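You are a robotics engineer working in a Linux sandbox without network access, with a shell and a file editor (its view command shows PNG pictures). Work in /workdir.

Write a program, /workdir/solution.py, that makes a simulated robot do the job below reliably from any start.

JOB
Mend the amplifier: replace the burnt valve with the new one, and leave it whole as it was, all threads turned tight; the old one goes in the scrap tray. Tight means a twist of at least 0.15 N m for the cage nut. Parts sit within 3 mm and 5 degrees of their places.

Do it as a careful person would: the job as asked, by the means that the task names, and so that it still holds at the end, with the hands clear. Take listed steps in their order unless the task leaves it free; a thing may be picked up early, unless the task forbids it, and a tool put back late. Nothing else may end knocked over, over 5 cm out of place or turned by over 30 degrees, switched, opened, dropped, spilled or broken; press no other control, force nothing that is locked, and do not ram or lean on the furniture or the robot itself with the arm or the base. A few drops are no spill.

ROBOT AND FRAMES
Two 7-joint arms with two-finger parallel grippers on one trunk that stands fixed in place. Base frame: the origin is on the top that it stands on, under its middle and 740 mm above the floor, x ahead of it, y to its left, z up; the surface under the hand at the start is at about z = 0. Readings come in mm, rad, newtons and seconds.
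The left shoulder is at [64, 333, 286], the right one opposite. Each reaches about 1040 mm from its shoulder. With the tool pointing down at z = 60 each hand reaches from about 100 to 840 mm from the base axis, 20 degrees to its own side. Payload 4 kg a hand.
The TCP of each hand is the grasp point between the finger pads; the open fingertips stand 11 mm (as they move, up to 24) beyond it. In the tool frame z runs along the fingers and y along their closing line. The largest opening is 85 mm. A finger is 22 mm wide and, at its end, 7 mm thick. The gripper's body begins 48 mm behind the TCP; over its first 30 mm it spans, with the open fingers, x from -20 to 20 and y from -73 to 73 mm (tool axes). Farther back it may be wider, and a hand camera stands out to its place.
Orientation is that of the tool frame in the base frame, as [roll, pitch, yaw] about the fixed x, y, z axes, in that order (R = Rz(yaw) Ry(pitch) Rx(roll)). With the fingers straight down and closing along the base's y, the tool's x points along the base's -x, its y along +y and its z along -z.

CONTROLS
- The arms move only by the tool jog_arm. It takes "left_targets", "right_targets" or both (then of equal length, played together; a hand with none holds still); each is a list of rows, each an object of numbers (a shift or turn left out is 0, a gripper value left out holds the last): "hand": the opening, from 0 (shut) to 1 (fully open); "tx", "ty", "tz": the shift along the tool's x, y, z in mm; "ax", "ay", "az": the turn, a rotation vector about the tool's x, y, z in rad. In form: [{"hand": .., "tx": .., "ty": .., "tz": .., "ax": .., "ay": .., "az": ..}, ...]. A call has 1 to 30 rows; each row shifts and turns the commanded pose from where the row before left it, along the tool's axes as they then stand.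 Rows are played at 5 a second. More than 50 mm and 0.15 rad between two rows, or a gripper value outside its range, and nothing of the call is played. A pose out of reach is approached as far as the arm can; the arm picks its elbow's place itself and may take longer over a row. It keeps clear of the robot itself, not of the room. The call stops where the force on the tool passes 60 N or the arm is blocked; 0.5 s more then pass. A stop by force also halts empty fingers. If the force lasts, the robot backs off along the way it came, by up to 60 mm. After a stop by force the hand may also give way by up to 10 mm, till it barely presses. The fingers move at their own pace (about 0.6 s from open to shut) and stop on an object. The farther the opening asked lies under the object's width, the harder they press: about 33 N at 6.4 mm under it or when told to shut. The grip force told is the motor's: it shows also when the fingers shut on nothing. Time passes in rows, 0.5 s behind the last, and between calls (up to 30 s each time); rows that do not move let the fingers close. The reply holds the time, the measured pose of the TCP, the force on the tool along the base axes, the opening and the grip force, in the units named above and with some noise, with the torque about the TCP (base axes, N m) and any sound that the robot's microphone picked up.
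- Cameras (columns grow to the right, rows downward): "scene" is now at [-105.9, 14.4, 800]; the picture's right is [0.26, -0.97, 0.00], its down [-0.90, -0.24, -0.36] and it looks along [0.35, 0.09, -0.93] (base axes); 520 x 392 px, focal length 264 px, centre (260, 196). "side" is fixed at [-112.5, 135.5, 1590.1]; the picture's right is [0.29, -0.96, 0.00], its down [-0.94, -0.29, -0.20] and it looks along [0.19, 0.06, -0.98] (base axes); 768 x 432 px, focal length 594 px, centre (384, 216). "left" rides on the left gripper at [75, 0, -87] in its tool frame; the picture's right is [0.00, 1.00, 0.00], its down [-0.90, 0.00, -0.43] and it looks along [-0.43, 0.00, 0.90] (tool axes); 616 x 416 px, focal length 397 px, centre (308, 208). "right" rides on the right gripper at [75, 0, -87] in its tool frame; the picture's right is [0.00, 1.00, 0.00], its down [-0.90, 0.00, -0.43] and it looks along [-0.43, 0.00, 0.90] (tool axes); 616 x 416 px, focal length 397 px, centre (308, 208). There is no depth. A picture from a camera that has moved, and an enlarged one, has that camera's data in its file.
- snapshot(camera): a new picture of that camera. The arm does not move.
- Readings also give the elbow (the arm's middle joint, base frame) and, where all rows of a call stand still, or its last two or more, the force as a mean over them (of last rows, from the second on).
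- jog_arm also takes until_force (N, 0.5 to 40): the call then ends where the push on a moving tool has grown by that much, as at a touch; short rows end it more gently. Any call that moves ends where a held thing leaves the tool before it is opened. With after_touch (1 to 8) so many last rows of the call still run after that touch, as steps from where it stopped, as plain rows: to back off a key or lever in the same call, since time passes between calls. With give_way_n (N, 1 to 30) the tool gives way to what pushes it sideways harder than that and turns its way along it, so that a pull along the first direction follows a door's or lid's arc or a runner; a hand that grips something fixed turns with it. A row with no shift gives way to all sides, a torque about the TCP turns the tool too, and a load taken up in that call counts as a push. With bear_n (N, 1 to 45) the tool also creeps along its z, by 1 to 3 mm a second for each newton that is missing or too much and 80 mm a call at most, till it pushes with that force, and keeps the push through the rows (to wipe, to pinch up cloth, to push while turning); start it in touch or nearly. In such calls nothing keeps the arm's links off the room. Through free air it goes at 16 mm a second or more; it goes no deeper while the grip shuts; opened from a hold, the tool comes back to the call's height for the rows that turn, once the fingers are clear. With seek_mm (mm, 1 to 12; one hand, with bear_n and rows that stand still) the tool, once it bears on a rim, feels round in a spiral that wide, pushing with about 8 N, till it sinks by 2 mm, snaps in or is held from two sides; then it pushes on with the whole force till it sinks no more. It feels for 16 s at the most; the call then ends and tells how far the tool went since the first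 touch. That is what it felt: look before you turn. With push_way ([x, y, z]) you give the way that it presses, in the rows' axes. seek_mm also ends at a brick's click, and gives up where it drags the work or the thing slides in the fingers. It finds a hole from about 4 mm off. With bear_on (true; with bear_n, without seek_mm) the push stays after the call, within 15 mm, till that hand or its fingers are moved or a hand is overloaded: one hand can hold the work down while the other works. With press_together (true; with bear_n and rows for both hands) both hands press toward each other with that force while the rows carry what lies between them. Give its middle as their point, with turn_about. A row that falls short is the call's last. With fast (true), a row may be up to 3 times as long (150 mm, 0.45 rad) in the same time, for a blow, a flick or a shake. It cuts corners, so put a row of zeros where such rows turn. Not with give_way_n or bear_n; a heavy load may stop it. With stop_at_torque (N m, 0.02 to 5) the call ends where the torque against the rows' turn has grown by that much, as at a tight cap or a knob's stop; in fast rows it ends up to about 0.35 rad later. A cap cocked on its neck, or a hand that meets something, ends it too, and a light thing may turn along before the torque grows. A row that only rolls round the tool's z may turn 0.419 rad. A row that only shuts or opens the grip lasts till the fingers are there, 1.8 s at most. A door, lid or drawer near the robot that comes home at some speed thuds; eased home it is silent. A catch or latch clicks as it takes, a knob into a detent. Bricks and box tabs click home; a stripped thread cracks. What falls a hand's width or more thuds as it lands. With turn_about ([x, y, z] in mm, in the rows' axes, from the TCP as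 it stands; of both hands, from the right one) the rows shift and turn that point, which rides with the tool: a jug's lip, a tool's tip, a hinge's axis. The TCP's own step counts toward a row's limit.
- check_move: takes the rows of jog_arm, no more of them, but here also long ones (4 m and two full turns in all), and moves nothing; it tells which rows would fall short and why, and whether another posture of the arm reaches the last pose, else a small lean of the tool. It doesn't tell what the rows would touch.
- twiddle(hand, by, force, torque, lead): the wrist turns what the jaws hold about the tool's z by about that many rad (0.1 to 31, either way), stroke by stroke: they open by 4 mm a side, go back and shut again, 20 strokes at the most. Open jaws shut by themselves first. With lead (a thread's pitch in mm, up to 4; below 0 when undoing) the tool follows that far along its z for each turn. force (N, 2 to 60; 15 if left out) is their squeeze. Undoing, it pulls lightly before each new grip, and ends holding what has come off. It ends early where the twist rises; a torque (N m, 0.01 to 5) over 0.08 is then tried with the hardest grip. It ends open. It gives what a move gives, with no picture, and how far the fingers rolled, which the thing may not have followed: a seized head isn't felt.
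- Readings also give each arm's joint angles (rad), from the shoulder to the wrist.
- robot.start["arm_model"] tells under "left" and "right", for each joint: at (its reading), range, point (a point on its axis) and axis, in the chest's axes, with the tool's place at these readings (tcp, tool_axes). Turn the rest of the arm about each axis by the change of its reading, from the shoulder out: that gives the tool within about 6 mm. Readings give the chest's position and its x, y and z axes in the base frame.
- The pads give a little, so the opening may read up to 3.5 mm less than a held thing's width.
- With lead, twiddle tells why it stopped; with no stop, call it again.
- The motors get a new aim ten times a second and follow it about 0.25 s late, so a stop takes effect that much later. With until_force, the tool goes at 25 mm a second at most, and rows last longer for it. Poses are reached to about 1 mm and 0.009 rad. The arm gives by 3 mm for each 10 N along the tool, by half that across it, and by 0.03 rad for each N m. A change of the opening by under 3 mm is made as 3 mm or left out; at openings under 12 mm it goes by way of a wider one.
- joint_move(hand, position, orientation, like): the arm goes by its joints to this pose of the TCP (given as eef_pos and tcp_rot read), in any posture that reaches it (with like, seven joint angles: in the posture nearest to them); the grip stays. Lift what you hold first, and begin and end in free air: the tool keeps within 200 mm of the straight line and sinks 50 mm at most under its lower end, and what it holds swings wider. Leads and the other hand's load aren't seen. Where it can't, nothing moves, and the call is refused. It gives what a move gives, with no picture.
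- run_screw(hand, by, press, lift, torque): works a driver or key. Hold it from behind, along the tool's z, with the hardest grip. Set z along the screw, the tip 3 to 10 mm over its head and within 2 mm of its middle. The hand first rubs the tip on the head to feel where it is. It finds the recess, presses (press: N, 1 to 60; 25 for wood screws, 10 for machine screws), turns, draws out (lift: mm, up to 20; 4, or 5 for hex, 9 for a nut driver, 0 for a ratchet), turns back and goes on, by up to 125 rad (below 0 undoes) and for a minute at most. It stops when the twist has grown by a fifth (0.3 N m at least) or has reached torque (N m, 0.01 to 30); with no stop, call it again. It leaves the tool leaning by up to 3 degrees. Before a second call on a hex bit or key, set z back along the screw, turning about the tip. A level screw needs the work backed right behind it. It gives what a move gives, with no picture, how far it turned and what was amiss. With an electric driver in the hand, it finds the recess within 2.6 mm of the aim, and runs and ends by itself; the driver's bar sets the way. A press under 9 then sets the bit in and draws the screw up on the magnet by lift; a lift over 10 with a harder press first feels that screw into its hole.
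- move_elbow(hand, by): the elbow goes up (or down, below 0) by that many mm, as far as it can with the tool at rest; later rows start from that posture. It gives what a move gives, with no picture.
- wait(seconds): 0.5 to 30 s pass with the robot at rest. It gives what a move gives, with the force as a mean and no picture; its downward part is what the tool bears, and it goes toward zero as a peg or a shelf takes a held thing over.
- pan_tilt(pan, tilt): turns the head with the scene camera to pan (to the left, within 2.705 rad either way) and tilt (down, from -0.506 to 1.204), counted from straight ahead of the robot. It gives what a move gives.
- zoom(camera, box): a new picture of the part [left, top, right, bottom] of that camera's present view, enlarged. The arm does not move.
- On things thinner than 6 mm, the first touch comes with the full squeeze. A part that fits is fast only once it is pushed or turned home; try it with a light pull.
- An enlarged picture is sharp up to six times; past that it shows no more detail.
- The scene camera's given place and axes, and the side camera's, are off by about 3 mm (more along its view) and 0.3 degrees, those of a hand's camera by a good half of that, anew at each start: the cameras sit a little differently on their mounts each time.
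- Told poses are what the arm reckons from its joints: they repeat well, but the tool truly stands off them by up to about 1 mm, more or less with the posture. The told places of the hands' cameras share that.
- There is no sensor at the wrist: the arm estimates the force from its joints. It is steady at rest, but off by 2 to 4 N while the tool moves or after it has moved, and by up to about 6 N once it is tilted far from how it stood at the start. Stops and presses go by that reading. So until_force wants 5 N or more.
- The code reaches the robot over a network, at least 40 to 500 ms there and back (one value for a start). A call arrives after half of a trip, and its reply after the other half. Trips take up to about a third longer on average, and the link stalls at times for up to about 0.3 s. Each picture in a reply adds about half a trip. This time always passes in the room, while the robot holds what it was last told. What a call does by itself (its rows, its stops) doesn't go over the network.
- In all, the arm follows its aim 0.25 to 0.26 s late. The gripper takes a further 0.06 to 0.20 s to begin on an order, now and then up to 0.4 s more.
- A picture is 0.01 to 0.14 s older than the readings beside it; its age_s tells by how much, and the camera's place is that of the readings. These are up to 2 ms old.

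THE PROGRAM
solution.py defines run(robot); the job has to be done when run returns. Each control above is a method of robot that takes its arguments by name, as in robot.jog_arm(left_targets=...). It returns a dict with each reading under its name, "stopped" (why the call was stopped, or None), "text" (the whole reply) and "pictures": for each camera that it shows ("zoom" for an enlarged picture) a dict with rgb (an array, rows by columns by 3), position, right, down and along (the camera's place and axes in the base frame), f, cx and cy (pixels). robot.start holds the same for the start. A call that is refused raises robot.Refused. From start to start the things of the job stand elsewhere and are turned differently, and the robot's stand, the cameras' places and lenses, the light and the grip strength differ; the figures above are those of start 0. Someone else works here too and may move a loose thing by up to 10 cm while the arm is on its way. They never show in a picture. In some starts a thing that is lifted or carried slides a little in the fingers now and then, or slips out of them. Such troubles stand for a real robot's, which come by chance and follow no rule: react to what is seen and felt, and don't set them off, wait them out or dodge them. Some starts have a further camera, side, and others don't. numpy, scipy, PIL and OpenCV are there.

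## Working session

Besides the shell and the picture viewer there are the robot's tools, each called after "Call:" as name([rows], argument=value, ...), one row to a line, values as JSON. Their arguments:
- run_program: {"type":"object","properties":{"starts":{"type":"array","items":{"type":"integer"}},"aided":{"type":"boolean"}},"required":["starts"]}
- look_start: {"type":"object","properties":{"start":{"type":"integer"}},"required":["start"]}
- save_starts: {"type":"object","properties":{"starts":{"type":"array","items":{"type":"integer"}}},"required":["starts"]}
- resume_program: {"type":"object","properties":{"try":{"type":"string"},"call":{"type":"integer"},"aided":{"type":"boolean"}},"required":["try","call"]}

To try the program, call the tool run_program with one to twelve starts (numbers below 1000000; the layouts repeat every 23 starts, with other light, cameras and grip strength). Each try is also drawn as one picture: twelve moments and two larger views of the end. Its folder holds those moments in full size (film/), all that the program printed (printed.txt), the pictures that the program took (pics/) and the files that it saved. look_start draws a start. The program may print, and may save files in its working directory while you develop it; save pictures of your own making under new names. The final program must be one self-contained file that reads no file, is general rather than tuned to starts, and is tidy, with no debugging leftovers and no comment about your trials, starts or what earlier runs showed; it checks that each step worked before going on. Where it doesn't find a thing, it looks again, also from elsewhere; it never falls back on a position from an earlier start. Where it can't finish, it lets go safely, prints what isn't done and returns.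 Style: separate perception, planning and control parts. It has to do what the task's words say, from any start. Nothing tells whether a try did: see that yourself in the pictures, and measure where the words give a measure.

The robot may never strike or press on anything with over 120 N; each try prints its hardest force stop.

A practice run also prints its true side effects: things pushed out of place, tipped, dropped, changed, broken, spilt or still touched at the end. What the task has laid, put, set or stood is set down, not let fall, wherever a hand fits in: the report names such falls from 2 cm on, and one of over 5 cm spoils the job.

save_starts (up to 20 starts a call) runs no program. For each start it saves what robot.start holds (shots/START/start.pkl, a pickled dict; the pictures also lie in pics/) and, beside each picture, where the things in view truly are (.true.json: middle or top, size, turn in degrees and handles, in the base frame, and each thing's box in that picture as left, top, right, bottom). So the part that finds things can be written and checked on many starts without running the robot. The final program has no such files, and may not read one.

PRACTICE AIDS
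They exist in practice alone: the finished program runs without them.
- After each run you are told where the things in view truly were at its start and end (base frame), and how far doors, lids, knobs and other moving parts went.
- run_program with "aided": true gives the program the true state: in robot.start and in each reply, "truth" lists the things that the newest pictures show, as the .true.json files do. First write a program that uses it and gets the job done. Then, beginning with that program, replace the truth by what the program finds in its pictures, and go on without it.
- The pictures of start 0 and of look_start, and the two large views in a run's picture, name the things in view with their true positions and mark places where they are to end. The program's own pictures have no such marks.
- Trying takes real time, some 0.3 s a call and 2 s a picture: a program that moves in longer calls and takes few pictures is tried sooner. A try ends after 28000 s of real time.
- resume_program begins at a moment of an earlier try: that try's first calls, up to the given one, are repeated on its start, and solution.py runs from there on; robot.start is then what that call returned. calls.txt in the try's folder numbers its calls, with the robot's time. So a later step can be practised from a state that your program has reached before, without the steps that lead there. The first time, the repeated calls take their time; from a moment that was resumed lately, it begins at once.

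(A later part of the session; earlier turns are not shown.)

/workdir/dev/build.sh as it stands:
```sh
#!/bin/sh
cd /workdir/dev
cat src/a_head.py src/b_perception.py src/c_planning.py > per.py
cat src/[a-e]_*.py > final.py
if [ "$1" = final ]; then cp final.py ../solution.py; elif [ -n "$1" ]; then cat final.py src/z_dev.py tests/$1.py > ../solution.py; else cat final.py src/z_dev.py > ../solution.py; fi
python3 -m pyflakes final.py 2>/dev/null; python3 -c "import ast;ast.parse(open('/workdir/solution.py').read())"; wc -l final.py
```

```bash
cd /workdir/dev && cat src/a_head.py && sed -n 1,330p src/b_perception.py
```

```text
"""Replace the burnt valve of the amplifier with the new one.

The right arm takes off the cage nuts, the cage, the clamp caps and the clamp, lays the burnt valve in the
scrap tray, plugs in the new one and puts everything back. Lengths are in mm and angles in degrees. A pose
is (x, y, z, yaw) in the base frame, z being the height of the thing's foot.
"""
from collections import namedtuple
from dataclasses import dataclass, replace
from functools import cached_property
from itertools import product

import cv2
import numpy as np
from scipy import ndimage
from scipy.optimize import least_squares
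from scipy.spatial.transform import Rotation


class Unfinished(Exception):
    """A step cannot be done."""


class Unreachable(Unfinished):
    """The hand cannot get at a thing where it lies."""


class Dropped(Exception):
    """The held part has left the fingers."""


# ======================================================================================================
# Geometry of the parts
# ======================================================================================================

def heading(degrees):
    angle = np.radians(degrees)
    return np.stack([np.cos(angle), np.sin(angle)], -1)


def bearing(vector):
    return float(np.degrees(np.arctan2(vector[1], vector[0])))


def about_z(degrees):
    cos, sin = heading(degrees)
    return np.array([[cos, -sin, 0], [sin, cos, 0], [0, 0, 1]])


def orientation(pose):
    """A thing's axes. After its yaw, the pose of a tumbled thing has a pitch and a roll."""
    return Rotation.from_euler("ZYX", [*pose[3:], 0, 0][:3], degrees=True).as_matrix()


def apart(first, second):
    """Horizontal distance."""
    return float(np.hypot(first[0] - second[0], first[1] - second[1]))


def nearest_angle(angle, wanted, period=180):
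    return wanted + (angle - wanted + period / 2) % period - period / 2


def shifted(pose, x=0.0, y=0.0, z=0.0):
    """A pose moved along its own axes."""
    return pose + np.append(about_z(pose[3]) @ [x, y, z], 0)


# An edge is an array of samples, each a point and a tangent in the part's own frame. A shape is a function
# that gives the edges which a camera at `eye` (in that frame) sees.

def ring(radius, z, x=0.0, y=0.0, arc=(0, 360), count=36):
    way = heading(arc[0] + (arc[1] - arc[0]) * (np.arange(count) + 0.5) / count)
    return np.column_stack([[x, y] + radius * way, np.full(count, z), -way[:, 1], way[:, 0], np.zeros(count)])


def line(start, end, count):
    run = np.subtract(end, start)
    share = (np.arange(count)[:, None] + 0.5) / count
    return np.hstack([start + share * run, np.tile(run / np.linalg.norm(run), (count, 1))])


def oblong(length, width, z, x=0.0, y=0.0, counts=(16, 10)):
    corners = [(x + a * length / 2, y + b * width / 2, z) for a, b in ((-1, -1), (1, -1), (1, 1), (-1, 1))]
    return np.vstack([line(corners[i], corners[(i + 1) % 4], counts[i % 2]) for i in range(4)])


def block(eye, size, z, spacing):
    """The edges that are seen of a block whose middle is at height z."""
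    half, edges = np.divide(size, 2), []
    for axis, signs in product(range(3), product((-1, 1), repeat=2)):
        way, run = np.insert(signs, axis, 0), half * np.eye(3)[axis]
        if np.any((eye - [0, 0, z]) * way > half):
            middle = way * half + [0, 0, z]
            edges.append(line(middle - run, middle + run, max(2, int(size[axis] / spacing))))
    return np.vstack(edges)


def facing_arc(eye, radius, z, width, far=False):
    middle = bearing(eye) + 180 * far
    return ring(radius, z, arc=(middle - width / 2, middle + width / 2), count=20)


def flanks(eye, radius, low, high):
    side = radius * heading(bearing(eye) + 90)
    return np.vstack([line((*way, low), (*way, high), 4) for way in (side, -side)])


def dome(eye, radius, z):
    """The skyline of a half ball whose centre is at height z."""
    sight = eye - [0, 0, z]
    distance = np.linalg.norm(sight)
    across = np.append(heading(bearing(eye) + 90), 0)
    axes = np.array([across, np.cross(sight / distance, across), sight / distance])
    arc = ring(radius * np.sqrt(1 - (radius / distance) ** 2), radius ** 2 / distance, arc=(0, 180), count=20)
    return np.hstack([arc[:, :3] @ axes + [0, 0, z], arc[:, 3:] @ axes])


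def bore_shape(_eye):
    return [ring(3.15, 15)]


def nut_shape(eye):
    return bore_shape(eye) + [ring(12.05, 15)]


def cap_shape(eye):
    return [facing_arc(eye, 8.4, 0, 150), facing_arc(eye, 8.65, 16.6, 150, far=True), flanks(eye, 8.8, 2, 15)]


def clamp_shape(_eye):
    holes = ((3.5, 64), (3.5, -64), (11.4, 28), (11.4, -28))
    return [oblong(151.6, 34, 3, counts=(16, 6))] + [ring(radius, 3, x, count=12) for radius, x in holes]


def cage_shape(_eye):
    return [oblong(225.4, 67.6, 121, counts=(20, 8)), oblong(69, 8.8, 143.7, counts=(12, 6))]


def tumbled_cage_shape(eye):
    """The origin lies in the handle's bar."""
    return [block(eye, (226, 68, 121), -79, 14), block(eye, (70, 9, 9), 0, 5)]


def tumbled_clamp_shape(eye):
    """The origin lies in the handle."""
    return [edge - [0, 0, CLAMP.middle, 0, 0, 0] for edge in clamp_shape(eye)]


def fallen_valve_shape(eye):
    sides = [flanks(eye, 15.4, 13, 32), flanks(eye, 14.6, 36, 56), flanks(eye, 14.6, 56, 76)]
    return sides + [facing_arc(eye, 15.4, 12, 150), facing_arc(eye, 14.6, 75.5, 150)[::2], dome(eye, 14.6, 75.5)]


def valve_shape(eye):
    return [facing_arc(eye, 15.45, 12, 130), facing_arc(eye, 12.95, 35.8, 170), dome(eye, 14.6, 75.5)]


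def socket_shape(_eye):
    return [ring(18.05, 12), ring(3.8, 12, count=16)]


def stand_shape(_eye):
    return [oblong(119.6, 54, 22)]


def tray_shape(_eye):
    return [oblong(159, 118, 35)]


def chassis_shape(_eye):
    """The origin lies between the sockets, x runs along the row of studs and y toward the front."""
    deck = oblong(258.2, 177.4, 55, 0, -44.7, counts=(14, 10))
    capacitors = [ring(9.2, 104, x, -100.7, count=20) for x in (-18, 18)]
    transformers = [oblong(65.3, 29.2, 120.5, x, -96.9, counts=(8, 4)) for x in (-80, 80)]
    return [deck] + capacitors + transformers


def closed_cage_shape(eye):
    cage = [edge + [0, 0, 55, 0, 0, 0] for edge in cage_shape(eye)]
    return cage + [ring(12, 191, x, count=20) for x in (-STUD, STUD)]


def closed_amplifier_shape(eye):
    return chassis_shape(eye)[1:] + closed_cage_shape(eye)


def cylinders(sections, bores):
    """The shape of a part made of cylinders (radius, low, high), with the mouths (radius, z) of its bore."""
    rims = [ring(radius, z, count=int(2.5 * radius)) for radius, *ends in sections for z in ends]
    rims += [ring(radius, z, count=16) for radius, z in bores]

    def shape(eye):
        edges = np.vstack(rims + [flanks(eye, *section) for section in sections])
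        rays = edges[:, None, :3] + np.arange(1, 40, 1.5)[:, None] * eye / np.linalg.norm(eye)
        off_axis, z = np.hypot(rays[..., 0], rays[..., 1]), rays[..., 2]
        hidden = [(off_axis < radius - 0.1) & (z > low) & (z < high) for radius, low, high in sections]
        return [edges[~np.any(hidden, axis=(0, 2))]]

    return shape


def leaning(kind, upright, lean):
    """A round part's shape when it rests on the ground, leaning toward x."""
    turn = orientation([0, 0, 0, 0, lean])
    shift = [0, 0, kind.rest(lean)] - turn @ [0, 0, kind.middle]

    def shape(eye):
        edges = np.vstack(upright((eye - shift) @ turn))
        return [np.hstack([edges[:, :3] @ turn.T + shift, edges[:, 3:] @ turn.T])]

    return shape


STUD, PIN, SOCKET = 96.0, 64.0, 28.0    # their distances from the amplifier's origin


@dataclass(frozen=True, eq=False)
class Kind:
    name: str
    shape: object
    size: tuple
    support: float          # share of its edges that a picture has to confirm
    grip: float = 0.0       # height of the TCP over its foot when it is held
    width: float = 0.0      # opening of the fingers shut on it
    opening: float = 0.0    # opening with which it is approached and left
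    home: float = 0.0       # height of its foot when it is in place
    entered: float = 0.0    # its foot comes below this only if it has found its stud, pin or socket
    rim: float = 0.0        # height of its foot when it has missed them
    middle: float = 0.0     # height over its foot of the point about which it is thought to tip
    handle: float = 0.0     # length of its handle

    @property
    def round(self):
        return self.size[0] == self.size[1]

    def rest(self, lean):
        """The height of its middle over its pose."""
        return {90: self.size[0] / 2, 180: self.size[2] - self.middle}.get(lean, self.middle)


NUT = Kind("cage nut", nut_shape, (24.5, 24.5, 15), 0.6, 27, 23.8, 48, 176, 185.5, 188, 9.5)
CAGE = Kind("cage", cage_shape, (226, 68, 145), 0.5, 150, 8.8, 40, 55, 59, 70, 139.5, 70)
CAP = Kind("clamp cap", cap_shape, (17, 17, 17.5), 0.7, 27, 16, 35, 146, 152, 157, 9)
CLAMP = Kind("clamp", clamp_shape, (152, 34, 22), 0.5, 30, 6.8, 28, 143, 146.5, 157, 13, 24)
VALVE = Kind("valve", valve_shape, (31, 31, 90), 0.65, 73, 29, 46, 57, 65.5, 69, 55)
STAND = Kind("valve stand", stand_shape, (120, 54, 22), 0.5)
TRAY = Kind("scrap tray", tray_shape, (160, 120, 35), 0.4)
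AMPLIFIER = Kind("amplifier", closed_amplifier_shape, (260, 184, 200), 0.45)

IN_STAND = 10.0     # height of the new valve's foot in its stand
DECK = 55.0         # height of the amplifier's chassis

# The shapes of the round parts by their lean: 0 upright, 90 lying with the top toward x, 180 upside down.
POSTURES = {
    NUT: {lean: leaning(NUT, cylinders([(8.05, 0, 3.4), (12.25, 3.4, 15)], [(3.3, 0), (3.3, 15)]), lean)
          for lean in (0, 90, 180)},
    CAP: {lean: leaning(CAP, cylinders([(8.5, 0, 17.5)], [(2.6, 0)]), lean) for lean in (0, 90, 180)},
    VALVE: {0: valve_shape, 90: leaning(VALVE, fallen_valve_shape, 90)},
}

# For the long parts: their shape when they have tumbled, the length of its bright metal, and likely leans.
TUMBLES = {
    CAGE: (tumbled_cage_shape, CAGE.handle, [(0, roll) for roll in range(-90, 91, 15)]),
    CLAMP: (tumbled_clamp_shape, CLAMP.size[0], list(product(range(-45, 46, 15), (-25, 0, 25)))),
}


@dataclass(eq=False)
class Thing:
    kind: Kind
    pose: np.ndarray = None
    lean: object = 0            # a key of POSTURES, or a long part's (pitch, roll); None while it is not known
    offset: float = None        # its place along the amplifier's row of studs
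    spot: np.ndarray = None     # its place on the table while the amplifier is open

    @property
    def tumbled(self):
        return bool(self.lean) and not self.kind.round

    @property
    def toppled(self):
        return self.tumbled and abs(self.lean[1]) > 50

    @property
    def shape(self):
        return POSTURES[self.kind][self.lean] if self.lean and self.kind.round else self.kind.shape

    @property
    def middle(self):
        """From its pose up to its middle."""
        return np.array([0, 0, self.kind.rest(self.lean)])


# ======================================================================================================
# Perception
# ======================================================================================================

# Support is the share of a shape's edge samples that the picture confirms, and merit their number less the rest's.
Fit = namedtuple("Fit", "pose support merit")

TABLE_GREEN = np.array([112, 142, 105])
MAP_PITCH = 5.0
MAP_POINTS = np.stack(np.meshgrid(np.arange(-50, 700, MAP_PITCH), np.arange(-600, 450, MAP_PITCH),
                                  indexing="ij"), -1)


class View:
    """A picture with its camera; `mount` corrects the told place and axes of the camera."""

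    def __init__(self, picture, mount=np.zeros(6)):
        axes = np.array([picture[key] for key in ("right", "down", "along")], float)
        self.picture = picture
        self.eye = np.asarray(picture["position"], float) + mount[:3] @ axes
        self.axes = Rotation.from_rotvec(mount[3:]).as_matrix() @ axes
        self.focal = picture["f"]
        self.centre = np.array([picture["cx"], picture["cy"]]) - 0.5
        self.size = np.array(picture["rgb"].shape[1::-1])

    @cached_property
    def image(self):
        """The picture, smoothed, with its exposure and colour cast evened out by the table's green."""
        image = cv2.GaussianBlur(self.picture["rgb"].astype(np.float32), (0, 0), 0.7)
        table = image[is_table(image)]
        return image * np.float32(TABLE_GREEN / np.percentile(table, 70, axis=0)) if len(table) > 5000 else image

    @cached_property
    def edge_field(self):
        """Per pixel, the edge's doubled direction as a complex number whose size saturates at one."""
        smooth = cv2.GaussianBlur(self.image, (0, 0), 1.0)
        slope = (cv2.Sobel(smooth, cv2.CV_32F, 1, 0) + 1j * cv2.Sobel(smooth, cv2.CV_32F, 0, 1)) / 8
        return np.pad((slope ** 2).sum(-1) / ((np.abs(slope) ** 2).sum(-1) + 36), 1)

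    def project(self, points):
        local = (points - self.eye) @ self.axes.T
        return self.centre + self.focal * local[..., :2] / np.maximum(local[..., 2:], 1.0)

    def shows(self, pixels):
        return ((pixels >= 2) & (pixels <= self.size - 3)).all(-1)

    def sample(self, pixels):
        places = np.float32(pixels).reshape(-1, pixels.shape[-2], 2)
        return cv2.remap(self.image, places, None, cv2.INTER_LINEAR).reshape(*pixels.shape[:-1], 3)

    def colours(self, xy, z):
        """The colours seen at these points of a level plane."""
        return self.sample(self.project(np.insert(np.asarray(xy, float), 2, z, axis=-1)))

    def meets(self, pixel, z):
        """The point at height z that is seen at a pixel."""
        ray = np.append((pixel - self.centre) / self.focal, 1) @ self.axes
        return self.eye + ray * (z - self.eye[2]) / ray[2]

    def mm_per_pixel(self, pose):
        return float((pose[:3] - self.eye) @ self.axes[2]) / self.focal


def grid(radius, step):
    """Level shifts that fill a disc."""
    ticks = step * np.arange(-np.ceil(radius / step), np.ceil(radius / step) + 1)
    shifts = np.stack([*np.meshgrid(ticks, ticks), np.zeros((len(ticks), len(ticks)))], -1).reshape(-1, 3)
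    return shifts[np.linalg.norm(shifts, axis=1) <= radius + step / 2]


def visible_edges(view, shape, pose):
    return np.vstack(shape((view.eye - pose[:3]) @ orientation(pose)))


def trace(view, edges, pose, shifts=np.zeros(3)):
    """Where the edge samples fall in the picture, and their normals there."""
    turn = orientation(pose).T
    points = edges[:, :3] @ turn + pose[:3] + shifts
    pixels = view.project(points)
    along = view.project(points + edges[:, 3:] @ turn) - pixels
    along /= np.linalg.norm(along, axis=-1, keepdims=True) + 1e-9
    return pixels, along[..., ::-1] * [1, -1]


def edge_scores(view, shape, pose, shifts):
    pixels, normals = trace(view, visible_edges(view, shape, pose), pose, shifts[:, None])
    cells = np.clip(np.rint(pixels) + 1, 0, view.size + 1).astype(int)
    facing = (normals[..., 0] - 1j * normals[..., 1]) ** 2
    return (view.edge_field[cells[..., 1], cells[..., 0]] * facing).real.mean(1)


def candidates(view, shape, guess, shifts, turns=(0,), count=1, spacing=12):
    """The best few distinct poses among the shifts and turns of a guess."""
    scores = np.array([edge_scores(view, shape, guess + turn * np.eye(len(guess))[3], shifts) for turn in turns])
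    for _ in range(count):
        turn, shift = np.unravel_index(scores.argmax(), scores.shape)
        if scores[turn, shift] > -1:
            yield guess + np.pad([*shifts[shift], turns[turn]], (0, len(guess) - 4))
        scores[:, np.linalg.norm(shifts - shifts[shift], axis=1) < spacing] = -1


def edge_offsets(view, pixels, normals, reach):
    """For each sample, the way along its normal to the likeliest edge (NaN where there is none)."""
    ticks = np.arange(-reach - 1, reach + 1.1, 0.5)
    across = pixels[:, None] + ticks[:, None] * normals[:, None]
    beside = normals[:, None, ::-1] * [1, -1]
    profile = sum(view.sample(across + side * beside) for side in (-1, 0, 1)) / 3
    slope = np.linalg.norm(profile[:, 2:] - profile[:, :-2], axis=-1)
    before, middle, after = slope[:, :-2], slope[:, 1:-1], slope[:, 2:]
    peaks = (middle >= before) & (middle > after) & (middle > 6)
    merit = peaks * np.sqrt(middle) * np.exp(-(ticks[2:-2] / reach) ** 2)
    best = np.arange(len(pixels)), merit.argmax(1)
    bend = np.minimum(before[best] - 2 * middle[best] + after[best], -1e-6)
    offsets = ticks[2:-2][best[1]] + 0.25 * (before[best] - after[best]) / bend
    return np.where((merit[best] > 0) & view.shows(pixels), offsets, np.nan)


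def refine(view, shape, start, spread):
    """Fit a shape to the picture's edges; `spread` tells how far each number of the pose may stray."""
    pose = np.array(start, float)
    stiffness = 1 / np.maximum(spread, 1e-3) ** 2
    for reach in (4, 3, 2, 2):
        edges = visible_edges(view, shape, pose)
        pixels, normals = trace(view, edges, pose)
        offsets = edge_offsets(view, pixels, normals, reach)
        seen = np.isfinite(offsets)
        slopes = np.stack([10 * ((trace(view, edges, pose + nudge)[0] - pixels) * normals).sum(1)
                           for nudge in 0.1 * np.eye(len(pose))], 1)[seen]
        misses = offsets[seen]
        for _ in range(5):
            weighted = slopes.T / (1 + (3 * misses / reach) ** 2)
            change = np.linalg.solve(weighted @ slopes + np.diag(stiffness),
                                     weighted @ offsets[seen] + stiffness * (start - pose))
            misses = offsets[seen] - slopes @ change
        pose += change
    shown, confirmed = max(view.shows(pixels).sum(), 0.7 * len(pixels)), np.sum(np.abs(misses) < 1.2)
    return Fit(pose, confirmed / shown, 2 * confirmed - shown)


def locate(view, shape, guess, radius, swing=0.0, thorough=False):
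    """The best fit within `radius` and `swing` of a guess."""
    step = max(2 * view.mm_per_pixel(guess) * (1.5 if swing > 30 and radius > 30 else 1), 0.5)
    extent = np.linalg.norm(visible_edges(view, shape, guess)[:, :2], axis=1).max()
    turn_step = np.degrees(1.5 * step / extent)
    turns = turn_step * np.arange(-np.ceil(swing / turn_step), np.ceil(swing / turn_step) + 1)
    count, spacing = (4, 3) if thorough else (1 + int(radius // 30), 12)
    fits = [refine(view, shape, pose, [3, 3, 0, max(3, turn_step) if swing else 0])
            for pose in candidates(view, shape, guess, grid(radius, step), turns, count, spacing)]
    return max(fits, key=lambda fit: fit.support)


def locate_height(view, shape, guess, below, above):
    """The fit of a shape whose place is known but for its height."""
    shifts = np.arange(-below, above + 0.1, 0.5)[:, None] * [0, 0, 1]
    return refine(view, shape, next(candidates(view, shape, guess, shifts)), [1, 0.1, 3, 0.2])


def locate_held(view, thing, guess, yaw):
    """The fit of a held part. It may have slid down in the fingers or, if that fits much better, toward `yaw`."""
    below = 40 if thing.kind is VALVE else 12
    sunk = locate_height(view, thing.shape, guess, below, 4)
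    ways, heights = np.linspace(-4.5, 4.5, 13), np.arange(-below, 4.1, 0.5)
    shifts = np.array([[*way * heading(yaw), z] for way, z in product(ways, heights)])
    slid = refine(view, thing.shape, next(candidates(view, thing.shape, guess, shifts)), [2, 2, 3, 1])
    return slid if slid.support > max(sunk.support + 0.15, thing.kind.support) else sunk


def metal_bars(view, length):
    """Poses at which a level bar of about this length would look like a bright oblong patch in the picture."""
    bright = cv2.morphologyEx(np.uint8(is_metal(view.image)), cv2.MORPH_OPEN, np.ones((3, 3)))
    for outline in cv2.findContours(bright, cv2.RETR_EXTERNAL, cv2.CHAIN_APPROX_SIMPLE)[0]:
        middle, sides, angle = cv2.minAreaRect(outline)
        if max(sides) < 2 * min(sides) or not off_fingers(view, np.array(middle)):
            continue
        half = max(sides) / 2 * heading(angle + 90 * (sides[1] > sides[0]))
        for z in np.arange(15, view.eye[2] - 100, 15):
            first, second = (view.meets(np.add(middle, way), z) for way in (half, -half))
            if 0.8 < apart(first, second) / length < 1.15:
                yield np.append((first + second) / 2, bearing(first - second))


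def recognise_tumbled(view, kind):
    """The best fit of a long part at any lean, and that lean. Its pose is as if it hung upright by its handle."""
    shape, length, leans = TUMBLES[kind]
    corners = np.array([*product((-0.5, 0.5), (-0.5, 0.5), [0])]) * kind.size - [0, 0, kind.middle]

    def rating(fit):
        under_table = -(fit.pose[2] + corners @ orientation(fit.pose)[2]).min()
        return fit.merit - 3 * max(under_table - 4, 0)

    guesses = [guess for bar in metal_bars(view, length) for lean in leans
               for guess in candidates(view, shape, np.append(bar, lean), grid(14, 2.5), (-3, 0, 3))]
    guesses = sorted(guesses, key=lambda guess: -edge_scores(view, shape, guess, np.zeros((1, 3)))[0])[:30]
    for _ in range(5):
        fits = sorted((refine(view, shape, guess, [8, 8, 15, 6, 12, 12]) for guess in guesses), key=rating)
        guesses = [fit.pose for fit in fits[-8:]]
    best = fits[-1] if fits else Fit(np.zeros(6), 0, 0)
    return best._replace(pose=best.pose[:4] - [0, 0, kind.middle, 0]), tuple(best.pose[4:].tolist())


def check_valve_ends(view, fit):
    """The fit of a lying valve, confirmed or ruled out by its brown base and its bright top."""
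    base, top = (np.median(view.colours(shifted(fit.pose, z - VALVE.middle)[:2] + grid(4, 2)[:, :2],
                                        fit.pose[2] + 26), axis=0) for z in (22, 79))
    bright = top.mean() > max(100, base.mean() + 15) and not is_table(top) and not is_orange(top)
    return fit._replace(support=fit.support + 0.1) if bright and hues(base)[0] > 0.03 else Fit(fit.pose, 0, -np.inf)


def recognise(view, kind, guess, radius):
    """The best fit of a part that may have fallen over, and its lean."""
    if not kind.round:
        upright = max((locate(view, kind.shape, np.array([*guess[:2], foot, guess[3]]), radius, 90)
                       for foot in (0, DECK)[:1 + (kind is CLAMP)]), key=lambda fit: fit.support)
        fit, lean = (upright, 0) if upright.support > 0.8 else recognise_tumbled(view, kind)
        return (fit, lean) if fit.support > max(upright.support, 0.68) else (upright, 0)
    options = []
    for lean, shape in POSTURES[kind].items():
        foot = guess[2] if kind is not VALVE or guess[2] > 20 else 0 if lean else IN_STAND
        for yaw in (0, 90, 180, 270) if lean == 90 else (0,):
            fit = locate(view, shape, np.array([*guess[:2], foot, yaw]), radius, 45 * (lean == 90), thorough=True)
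            options.append((check_valve_ends(view, fit) if kind is VALVE and lean else fit, lean))
    return max(options, key=lambda option: option[0].merit)


def off_fingers(view, pixels):
    """Whether pixels of the hand camera lie clear of the open fingers."""
    across, down = ((pixels - view.centre) / view.focal).T
    return (np.abs(across) < 0.28) | (down < 0.08)


def small_things(view, width):
    """The hand camera's pixels, off its border and the fingers, at which a thing this wide stands out."""
    size = width / view.mm_per_pixel(view.meets(view.centre, 0))
    image = np.uint8(np.minimum(view.image, 255))
    contrast = cv2.GaussianBlur(view.image - cv2.medianBlur(image, 1 + 2 * int(1.5 * size)), (0, 0), size / 4)
    contrast = np.linalg.norm(contrast, axis=-1)
    pixels = np.argwhere((contrast == ndimage.maximum_filter(contrast, int(size))) & (contrast > 15))[:, ::-1]
    return pixels[view.shows(pixels - 0.7 * size) & view.shows(pixels + 0.7 * size) & off_fingers(view, pixels)]


def likeliest(view, kind, places, radius):
    """Those few of the places at which a picture most nearly shows a part, corrected by its fit."""
    def openness(place):
        around = view.colours(place[:2] + (radius + 12) * heading(np.arange(0, 360, 15)), place[2])
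        return np.mean(is_table(around) | is_orange(around))

    def shines(place):
        colours = view.colours(place[:2] + grid(radius, 1.5)[:, :2], place[2] + 12)
        return np.mean((colours.mean(-1) > 100) & ~is_table(colours) & ~is_orange(colours)) > 0.04

    rated = []
    places = [place for place in places if shines(place) and (place[2] or openness(place) > 0.15)]
    for place in sorted(places, key=openness, reverse=True)[:20]:
        fit = recognise(view, kind, place, radius)[0]
        if fit.support > 0.5:
            rated.append((fit.support + 0.3 * openness(place), np.array([*fit.pose[:2], *place[2:]])))
    return [place for _, place in sorted(rated, key=lambda entry: -entry[0])[:4]]


def hues(colours):
    """Logarithms of red over green and of green over blue."""
    logs = np.log(colours + 10)
    return logs[..., 0] - logs[..., 1], logs[..., 1] - logs[..., 2]


def is_table(colours):
    red, yellow = hues(colours)
    return (red < -0.02) & (yellow - red > 0.2)


def is_orange(colours):
    red, yellow = hues(colours)
    return (red > 0.2) & (yellow > 0.4) & (red + yellow > 0.9) & (colours[..., 0] > 110)


def is_wood(colours):
    red, yellow = hues(colours)
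    return (red > 0.05) & (red < 0.4) & (red + yellow > 0.33) & (yellow < 0.65) & (colours.mean(-1) > 90)


def is_metal(colours):
    red, yellow = hues(colours)
    return (colours.mean(-1) > 82) & (np.abs(red + 0.03) < 0.1) & (np.abs(yellow - red - 0.18) < 0.1)


def is_dark(colours):
    return (colours[..., 1] < 75) & ~is_table(colours) & ~is_orange(colours)


def free_table(view):
    """Map of the bare table top."""
    return ndimage.binary_opening(is_table(view.colours(MAP_POINTS, 0)), iterations=2)


def find_by_colour(view, kind, has_colour, z, swing):
    """Look all over the table for a big thing that shows this colour at height z."""
    free = free_table(view)
    if not free.any():
        return None
    corners = cv2.convexHull(np.argwhere(free)[:, ::-1].astype(np.int32))
    table = cv2.fillConvexPoly(np.zeros(free.shape, np.uint8), corners, 1) > 0
    matches = has_colour(view.colours(MAP_POINTS, z)) & table & (MAP_POINTS[..., 0] > -20)
    share = ndimage.uniform_filter(matches.astype(float), int(kind.size[1] / MAP_PITCH))
    fits = []
    while len(fits) < 4 and share.max() > 0.25:
        centre = MAP_POINTS[np.unravel_index(share.argmax(), share.shape)]
        fits.append(locate(view, kind.shape, np.array([*centre, 0, 90]), 0.35 * kind.size[0], swing))
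        share[np.linalg.norm(MAP_POINTS - centre, axis=-1) < kind.size[1]] = 0
    best = max(fits, key=lambda fit: fit.support, default=None)
    return best.pose if best and best.support >= 0.7 else None


def find_burnt_side(view, amplifier):
    """The offset of the burnt valve's socket. Its top is an even milky white; a sound one's mirrors."""
    evenness = {}
    for side in (-SOCKET, SOCKET):
        centre = shifted(amplifier, side, z=VALVE.home + 75.5)[:3]
        spots = view.project(centre) + grid(11, 1)[:, :2] / view.mm_per_pixel(centre)
        brightness = np.log(view.sample(spots).mean(-1) + 10)
        evenness[side] = np.percentile(brightness, 15) - brightness.std()
    burnt, sound = sorted(evenness, key=evenness.get, reverse=True)
    return burnt if evenness[burnt] - evenness[sound] > 0.1 else None


def tray_floor(view, tray):
    """The colours on the tray's floor."""
    spots = np.stack(np.meshgrid(np.arange(-64, 65, 4), np.arange(-44, 45, 4)), -1).reshape(-1, 2)
    return view.colours(tray[:2] + spots @ about_z(tray[3])[:2, :2].T, 15)
```

```bash
cd /workdir/dev && cp -r src old/src_050 && ./build.sh final && grep -n -i -E "truth|open\(|pickle|json|debug|LOG\b|print\(" ../solution.py; md5sum ../solution.py
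```

```text
1807 final.py
555:    logs = np.log(colours + 10)
612:        brightness = np.log(view.sample(spots).mean(-1) + 10)
1801:        print(f"Stopped: {reason}. Not done: {'; '.join(step[0] for step in steps)}.")
1805:        print(f"The hand could not be withdrawn: {reason}.")
1807:        print("The amplifier is mended.")
3ec89bdfd8c3aec7253f899753278a89  ../solution.py
```

Call:
run_program(starts=[212,213,214,215,216,217,218,219,220,221,222,223])

```text
start 212: the program ran to its end; ended at 1124 s after 580 calls; force stops 0; side effects: none; picture: runs/051_start212/film.png
truly, at the start (base frame, mm): amplifier chassis middle [249.0, 149.0, 94.0], turned -102.0 degrees; valve cage middle [207.0, 158.0, 128.0], turned -102.0 degrees; good valve middle [213.0, 186.0, 102.0], turned -102.0 degrees; new valve middle [260.0, -56.0, 55.0], turned -159.0 degrees; cage nut middle [227.0, 252.0, 184.0], turned -102.0 degrees; cage nut middle [187.0, 64.0, 184.0], turned -102.0 degrees; burnt valve middle [201.0, 131.0, 102.0], turned -102.0 degrees; scrap tray top [72.0, -178.0, 2.0], turned -101.0 degrees; amplifier leaflet middle [500.0, 464.0, 133.0], turned -91.0 degrees
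truly, at the end (base frame, mm): amplifier chassis middle [249.0, 149.0, 94.0], turned -102.0 degrees; valve cage middle [207.0, 160.0, 127.0], turned -102.0 degrees; good valve middle [213.0, 186.0, 102.0], turned -102.0 degrees; new valve middle [201.0, 131.0, 102.0], turned -170.0 degrees; cage nut middle [227.0, 252.0, 183.0], turned 22.0 degrees; cage nut middle [187.0, 64.0, 183.0], turned -38.0 degrees; burnt valve middle [74.0, -178.0, 19.0], turned -110.0 degrees; scrap tray top [72.0, -178.0, 2.0], turned -101.0 degrees; valve stand middle [270.0, -84.0, 11.0], turned -69.0 degrees; scrap tray middle [72.0, -178.0, 18.0], turned -101.0 degrees
The amplifier is mended.

start 213: the program ran to its end; ended at 1166 s after 487 calls; force stops 0; side effects: none; picture: runs/051_start213/film.png
truly, at the start (base frame, mm): amplifier chassis middle [236.0, 134.0, 94.0], turned -68.0 degrees; valve cage middle [196.0, 118.0, 128.0], turned -68.0 degrees; good valve middle [185.0, 144.0, 102.0], turned -68.0 degrees; new valve middle [271.0, -79.0, 55.0], turned 152.0 degrees; cage nut middle [160.0, 207.0, 184.0], turned -68.0 degrees; cage nut middle [232.0, 29.0, 184.0], turned -68.0 degrees; burnt valve middle [206.0, 92.0, 102.0], turned -68.0 degrees; scrap tray top [64.0, -166.0, 2.0], turned -59.0 degrees; valve stand middle [257.0, -105.0, 11.0], turned -118.0 degrees
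truly, at the end (base frame, mm): amplifier chassis middle [236.0, 134.0, 94.0], turned -68.0 degrees; valve cage middle [195.0, 118.0, 127.0], turned -68.0 degrees; good valve middle [185.0, 144.0, 102.0], turned -68.0 degrees; new valve middle [206.0, 92.0, 102.0], turned 174.0 degrees; cage nut middle [160.0, 207.0, 183.0], turned 107.0 degrees; cage nut middle [232.0, 29.0, 183.0], turned 59.0 degrees; burnt valve middle [64.0, -158.0, 19.0], turned -108.0 degrees; scrap tray top [64.0, -166.0, 2.0], turned -59.0 degrees; valve stand middle [257.0, -105.0, 11.0], turned -118.0 degrees; scrap tray middle [64.0, -166.0, 18.0], turned -59.0 degrees; amplifier leaflet middle [465.0, 556.0, 133.0], turned -77.0 degrees
The amplifier is mended.

start 214: the program ran to its end; ended at 1262 s after 487 calls; force stops 0; side effects: none; picture: runs/051_start214/film.png
truly, at the start (base frame, mm): amplifier chassis middle [181.0, 73.0, 94.0], turned -92.0 degrees; valve cage middle [138.0, 75.0, 128.0], turned -92.0 degrees; good valve middle [139.0, 103.0, 102.0], turned -92.0 degrees; new valve middle [208.0, -220.0, 55.0], turned 165.0 degrees; cage nut middle [141.0, 170.0, 184.0], turned -92.0 degrees; cage nut middle [135.0, -21.0, 184.0], turned -92.0 degrees; burnt valve middle [137.0, 47.0, 102.0], turned -92.0 degrees; scrap tray top [29.0, -180.0, 2.0], turned -93.0 degrees; amplifier leaflet middle [414.0, 362.0, 133.0], turned -93.0 degrees; valve stand middle [200.0, -249.0, 11.0], turned -105.0 degrees
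truly, at the end (base frame, mm): amplifier chassis middle [181.0, 73.0, 94.0], turned -92.0 degrees; valve cage middle [139.0, 75.0, 127.0], turned -92.0 degrees; good valve middle [139.0, 102.0, 102.0], turned -92.0 degrees; new valve middle [137.0, 46.0, 102.0], turned 143.0 degrees; cage nut middle [142.0, 170.0, 183.0], turned 92.0 degrees; cage nut middle [135.0, -21.0, 183.0], turned -3.0 degrees; burnt valve middle [34.0, -179.0, 19.0], turned -83.0 degrees; scrap tray top [29.0, -180.0, 2.0], turned -93.0 degrees; valve stand middle [200.0, -249.0, 11.0], turned -105.0 degrees; scrap tray middle [29.0, -180.0, 18.0], turned -93.0 degrees; amplifier leaflet middle [414.0, 362.0, 133.0], turned -93.0 degrees
The amplifier is mended.

start 215: the program ran to its end; ended at 1073 s after 535 calls; force stops 0; side effects: none; picture: runs/051_start215/film.png
truly, at the start (base frame, mm): amplifier chassis middle [182.0, 115.0, 94.0], turned -98.0 degrees; valve cage middle [139.0, 121.0, 128.0], turned -98.0 degrees; new valve middle [249.0, -175.0, 55.0], turned -175.0 degrees; cage nut middle [152.0, 217.0, 184.0], turned -98.0 degrees; cage nut middle [126.0, 26.0, 184.0], turned -98.0 degrees; scrap tray top [75.0, -175.0, 2.0], turned -98.0 degrees; valve stand middle [251.0, -205.0, 11.0], turned -85.0 degrees
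truly, at the end (base frame, mm): amplifier chassis middle [182.0, 115.0, 94.0], turned -98.0 degrees; valve cage middle [139.0, 122.0, 127.0], turned -98.0 degrees; new valve middle [135.0, 94.0, 102.0], turned -178.0 degrees; cage nut middle [152.0, 217.0, 184.0], turned 70.0 degrees; cage nut middle [126.0, 26.0, 183.0], turned -12.0 degrees; burnt valve middle [76.0, -163.0, 19.0], turned -124.0 degrees; scrap tray top [75.0, -175.0, 2.0], turned -98.0 degrees; valve stand middle [251.0, -205.0, 11.0], turned -85.0 degrees; scrap tray middle [75.0, -175.0, 18.0], turned -98.0 degrees; amplifier leaflet middle [454.0, 482.0, 133.0], turned -84.0 degrees
The amplifier is mended.

start 216: the program ran to its end; ended at 1113 s after 482 calls; force stops 0; side effects: none; picture: runs/051_start216/film.png
truly, at the start (base frame, mm): amplifier chassis middle [200.0, 134.0, 94.0], turned -91.0 degrees; valve cage middle [157.0, 135.0, 128.0], turned -91.0 degrees; good valve middle [158.0, 163.0, 102.0], turned -91.0 degrees; new valve middle [338.0, -61.0, 55.0], turned 180.0 degrees; cage nut middle [159.0, 231.0, 184.0], turned -91.0 degrees; cage nut middle [155.0, 39.0, 184.0], turned -91.0 degrees; burnt valve middle [157.0, 107.0, 102.0], turned -91.0 degrees; scrap tray top [53.0, -153.0, 2.0], turned -82.0 degrees; amplifier leaflet middle [444.0, 459.0, 133.0], turned -81.0 degrees; valve stand middle [338.0, -91.0, 11.0], turned -90.0 degrees
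truly, at the end (base frame, mm): amplifier chassis middle [200.0, 134.0, 94.0], turned -91.0 degrees; valve cage middle [157.0, 136.0, 128.0], turned -91.0 degrees; good valve middle [158.0, 163.0, 102.0], turned -91.0 degrees; new valve middle [157.0, 107.0, 102.0], turned 179.0 degrees; cage nut middle [159.0, 231.0, 183.0], turned 76.0 degrees; cage nut middle [155.0, 39.0, 183.0], turned 1.0 degrees; burnt valve middle [56.0, -152.0, 19.0], turned -114.0 degrees; scrap tray top [53.0, -153.0, 2.0], turned -82.0 degrees; valve stand middle [338.0, -91.0, 11.0], turned -90.0 degrees; scrap tray middle [53.0, -153.0, 18.0], turned -82.0 degrees; amplifier leaflet middle [444.0, 459.0, 133.0], turned -81.0 degrees
The amplifier is mended.

start 217: the program ran to its end; ended at 1207 s after 481 calls; force stops 0; side effects: none; picture: runs/051_start217/film.png
truly, at the start (base frame, mm): amplifier chassis middle [219.0, 125.0, 94.0], turned -98.0 degrees; valve cage middle [176.0, 131.0, 128.0], turned -98.0 degrees; new valve middle [280.0, -125.0, 55.0], turned 171.0 degrees; cage nut middle [189.0, 226.0, 184.0], turned -98.0 degrees; cage nut middle [164.0, 36.0, 184.0], turned -98.0 degrees; scrap tray top [135.0, -132.0, 2.0], turned -104.0 degrees; valve stand middle [276.0, -155.0, 11.0], turned -99.0 degrees
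truly, at the end (base frame, mm): amplifier chassis middle [219.0, 125.0, 94.0], turned -98.0 degrees; valve cage middle [177.0, 132.0, 127.0], turned -98.0 degrees; new valve middle [173.0, 103.0, 102.0], turned 163.0 degrees; cage nut middle [189.0, 226.0, 183.0], turned 64.0 degrees; cage nut middle [164.0, 36.0, 183.0], turned -12.0 degrees; burnt valve middle [140.0, -138.0, 19.0], turned -140.0 degrees; scrap tray top [135.0, -132.0, 2.0], turned -104.0 degrees; valve stand middle [276.0, -155.0, 11.0], turned -99.0 degrees; scrap tray middle [135.0, -132.0, 18.0], turned -104.0 degrees
The amplifier is mended.

start 218: the program ran to its end; ended at 1091 s after 527 calls; force stops 0; side effects: none; picture: runs/051_start218/film.png
truly, at the start (base frame, mm): amplifier chassis middle [189.0, 136.0, 94.0], turned -92.0 degrees; valve cage middle [146.0, 137.0, 128.0], turned -92.0 degrees; new valve middle [266.0, -85.0, 55.0], turned 161.0 degrees; cage nut middle [149.0, 233.0, 184.0], turned -92.0 degrees; cage nut middle [143.0, 42.0, 184.0], turned -92.0 degrees; scrap tray top [66.0, -156.0, 2.0], turned -108.0 degrees; valve stand middle [256.0, -113.0, 11.0], turned -109.0 degrees
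truly, at the end (base frame, mm): amplifier chassis middle [189.0, 136.0, 94.0], turned -92.0 degrees; valve cage middle [147.0, 138.0, 127.0], turned -92.0 degrees; new valve middle [146.0, 110.0, 102.0], turned 159.0 degrees; cage nut middle [149.0, 233.0, 183.0], turned 68.0 degrees; cage nut middle [143.0, 42.0, 183.0], turned -2.0 degrees; burnt valve middle [62.0, -154.0, 19.0], turned -111.0 degrees; scrap tray top [65.0, -156.0, 2.0], turned -108.0 degrees; valve stand middle [256.0, -113.0, 11.0], turned -109.0 degrees; amplifier leaflet middle [408.0, 533.0, 133.0], turned -76.0 degrees; scrap tray middle [65.0, -156.0, 18.0], turned -108.0 degrees
The amplifier is mended.

start 219: the program ran to its end; ended at 1192 s after 546 calls; force stops 0; side effects: none; picture: runs/051_start219/film.png
truly, at the start (base frame, mm): amplifier chassis middle [198.0, 72.0, 94.0], turned -85.0 degrees; valve cage middle [155.0, 68.0, 128.0], turned -85.0 degrees; good valve middle [153.0, 96.0, 102.0], turned -85.0 degrees; new valve middle [189.0, -135.0, 55.0], turned -175.0 degrees; cage nut middle [147.0, 164.0, 184.0], turned -85.0 degrees; cage nut middle [163.0, -27.0, 184.0], turned -85.0 degrees; burnt valve middle [157.0, 40.0, 102.0], turned -85.0 degrees; scrap tray top [48.0, -179.0, 2.0], turned -101.0 degrees; amplifier leaflet middle [455.0, 373.0, 133.0], turned -102.0 degrees; valve stand middle [192.0, -165.0, 11.0], turned -85.0 degrees
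truly, at the end (base frame, mm): amplifier chassis middle [198.0, 72.0, 94.0], turned -85.0 degrees; valve cage middle [155.0, 69.0, 127.0], turned -85.0 degrees; good valve middle [153.0, 96.0, 102.0], turned -85.0 degrees; new valve middle [158.0, 40.0, 102.0], turned -170.0 degrees; cage nut middle [147.0, 164.0, 183.0], turned 91.0 degrees; cage nut middle [163.0, -27.0, 183.0], turned 7.0 degrees; burnt valve middle [50.0, -187.0, 19.0], turned -104.0 degrees; scrap tray top [48.0, -179.0, 2.0], turned -101.0 degrees; valve stand middle [192.0, -165.0, 11.0], turned -85.0 degrees; scrap tray middle [48.0, -179.0, 18.0], turned -101.0 degrees
The amplifier is mended.

start 220: the program ran to its end; ended at 967 s after 480 calls; force stops 0; side effects: none; picture: runs/051_start220/film.png
truly, at the start (base frame, mm): amplifier chassis middle [210.0, 88.0, 94.0], turned -94.0 degrees; valve cage middle [168.0, 91.0, 128.0], turned -94.0 degrees; new valve middle [212.0, -121.0, 55.0], turned -150.0 degrees; cage nut middle [174.0, 187.0, 184.0], turned -94.0 degrees; cage nut middle [161.0, -5.0, 184.0], turned -94.0 degrees; scrap tray top [57.0, -162.0, 2.0], turned -75.0 degrees; valve stand middle [227.0, -147.0, 11.0], turned -60.0 degrees; amplifier leaflet middle [484.0, 428.0, 133.0], turned -96.0 degrees
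truly, at the end (base frame, mm): amplifier chassis middle [210.0, 88.0, 94.0], turned -94.0 degrees; valve cage middle [167.0, 92.0, 128.0], turned -94.0 degrees; new valve middle [166.0, 63.0, 102.0], turned -154.0 degrees; cage nut middle [174.0, 187.0, 184.0], turned 75.0 degrees; cage nut middle [161.0, -5.0, 184.0], turned 3.0 degrees; burnt valve middle [56.0, -163.0, 19.0], turned -111.0 degrees; scrap tray top [57.0, -162.0, 2.0], turned -75.0 degrees; valve stand middle [227.0, -147.0, 11.0], turned -60.0 degrees; scrap tray middle [57.0, -162.0, 18.0], turned -75.0 degrees
The amplifier is mended.

start 221: the program ran to its end; ended at 1065 s after 485 calls; force stops 0; side effects: none; picture: runs/051_start221/film.png
truly, at the start (base frame, mm): amplifier chassis middle [197.0, 143.0, 94.0], turned -91.0 degrees; valve cage middle [154.0, 143.0, 128.0], turned -91.0 degrees; new valve middle [344.0, -45.0, 55.0], turned 167.0 degrees; cage nut middle [156.0, 239.0, 184.0], turned -91.0 degrees; cage nut middle [153.0, 47.0, 184.0], turned -91.0 degrees; scrap tray top [183.0, -127.0, 2.0], turned -96.0 degrees; valve stand middle [337.0, -74.0, 11.0], turned -103.0 degrees; amplifier leaflet middle [417.0, 397.0, 133.0], turned -89.0 degrees
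truly, at the end (base frame, mm): amplifier chassis middle [197.0, 143.0, 94.0], turned -91.0 degrees; valve cage middle [154.0, 144.0, 128.0], turned -91.0 degrees; new valve middle [154.0, 115.0, 102.0], turned 166.0 degrees; cage nut middle [156.0, 239.0, 183.0], turned 75.0 degrees; cage nut middle [153.0, 47.0, 184.0], turned 5.0 degrees; burnt valve middle [189.0, -110.0, 19.0], turned -109.0 degrees; scrap tray top [183.0, -127.0, 2.0], turned -96.0 degrees; valve stand middle [337.0, -74.0, 11.0], turned -103.0 degrees; scrap tray middle [183.0, -127.0, 18.0], turned -96.0 degrees; amplifier leaflet middle [417.0, 397.0, 133.0], turned -89.0 degrees
The amplifier is mended.

start 222: the program ran to its end; ended at 1093 s after 539 calls; force stops 0; side effects: none; picture: runs/051_start222/film.png
truly, at the start (base frame, mm): amplifier chassis middle [204.0, 78.0, 94.0], turned -90.0 degrees; valve cage middle [161.0, 78.0, 128.0], turned -90.0 degrees; new valve middle [265.0, -171.0, 55.0], turned -162.0 degrees; cage nut middle [161.0, 174.0, 184.0], turned -90.0 degrees; cage nut middle [162.0, -18.0, 184.0], turned -90.0 degrees; scrap tray top [53.0, -171.0, 2.0], turned -89.0 degrees
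truly, at the end (base frame, mm): amplifier chassis middle [204.0, 78.0, 94.0], turned -90.0 degrees; valve cage middle [162.0, 78.0, 127.0], turned -89.0 degrees; new valve middle [161.0, 50.0, 102.0], turned -161.0 degrees; clamp cap middle [161.0, 142.0, 155.0], turned -105.0 degrees; clamp cap middle [162.0, 14.0, 155.0], turned -90.0 degrees; cage nut middle [161.0, 174.0, 183.0], turned 95.0 degrees; cage nut middle [162.0, -18.0, 183.0], turned 1.0 degrees; burnt valve middle [64.0, -152.0, 19.0], turned -108.0 degrees; scrap tray top [53.0, -171.0, 2.0], turned -89.0 degrees; valve stand middle [274.0, -200.0, 11.0], turned -72.0 degrees; scrap tray middle [53.0, -171.0, 18.0], turned -89.0 degrees; amplifier leaflet middle [463.0, 466.0, 133.0], turned -90.0 degrees
The amplifier is mended.

start 223: the program ran to its end; ended at 984 s after 448 calls; force stops 0; side effects: none; picture: runs/051_start223/film.png
truly, at the start (base frame, mm): amplifier chassis middle [170.0, 85.0, 94.0], turned -83.0 degrees; valve cage middle [127.0, 79.0, 128.0], turned -83.0 degrees; new valve middle [337.0, -5.0, 55.0], turned 169.0 degrees; cage nut middle [115.0, 175.0, 184.0], turned -83.0 degrees; cage nut middle [140.0, -16.0, 184.0], turned -83.0 degrees; scrap tray top [39.0, -174.0, 2.0], turned -68.0 degrees; valve stand middle [331.0, -34.0, 11.0], turned -101.0 degrees
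truly, at the end (base frame, mm): amplifier chassis middle [170.0, 85.0, 94.0], turned -83.0 degrees; valve cage middle [127.0, 80.0, 128.0], turned -83.0 degrees; new valve middle [131.0, 52.0, 102.0], turned -168.0 degrees; cage nut middle [115.0, 175.0, 183.0], turned 87.0 degrees; cage nut middle [140.0, -16.0, 183.0], turned 10.0 degrees; burnt valve middle [45.0, -169.0, 19.0], turned -104.0 degrees; scrap tray top [39.0, -174.0, 2.0], turned -68.0 degrees; valve stand middle [331.0, -34.0, 11.0], turned -101.0 degrees; amplifier leaflet middle [401.0, 508.0, 133.0], turned -83.0 degrees; scrap tray middle [39.0, -174.0, 18.0], turned -68.0 degrees
The amplifier is mended.
```

```bash
cd /workdir/runs && ls 051_start212 && grep -n -i twiddle 051_start212/calls.txt | cut -c1-260 && for d in 051_start*; do echo "$d waits=$(grep -c ' wait' $d/calls.txt) twiddles=$(grep -c twiddle $d/calls.txt) $(cat $d/printed.txt | tr '\n' ' ' | cut -c1-200)"; done; sed -n 1,6p 051_start212/calls.txt | cut -c1-240
```

```text
calls.txt
film
film.png
pics
printed.txt
solution.py
512:512 949.1 s twiddle
575:575 1114.6 s twiddle
051_start212 waits=1 twiddles=2 The amplifier is mended. 
051_start213 waits=0 twiddles=2 The amplifier is mended. 
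051_start214 waits=0 twiddles=2 The amplifier is mended. 
051_start215 waits=1 twiddles=2 The amplifier is mended. 
051_start216 waits=0 twiddles=2 The amplifier is mended. 
051_start217 waits=0 twiddles=2 The amplifier is mended. 
051_start218 waits=1 twiddles=2 The amplifier is mended. 
051_start219 waits=2 twiddles=2 The amplifier is mended. 
051_start220 waits=0 twiddles=2 The amplifier is mended. 
051_start221 waits=0 twiddles=2 The amplifier is mended. 
051_start222 waits=1 twiddles=2 The amplifier is mended. 
051_start223 waits=0 twiddles=2 The amplifier is mended. 
1 1.2 s jog_arm
2 2.5 s jog_arm
3 4.9 s joint_move
4 7.9 s jog_arm
5 9.0 s pan_tilt
6 9.1 s snapshot
```

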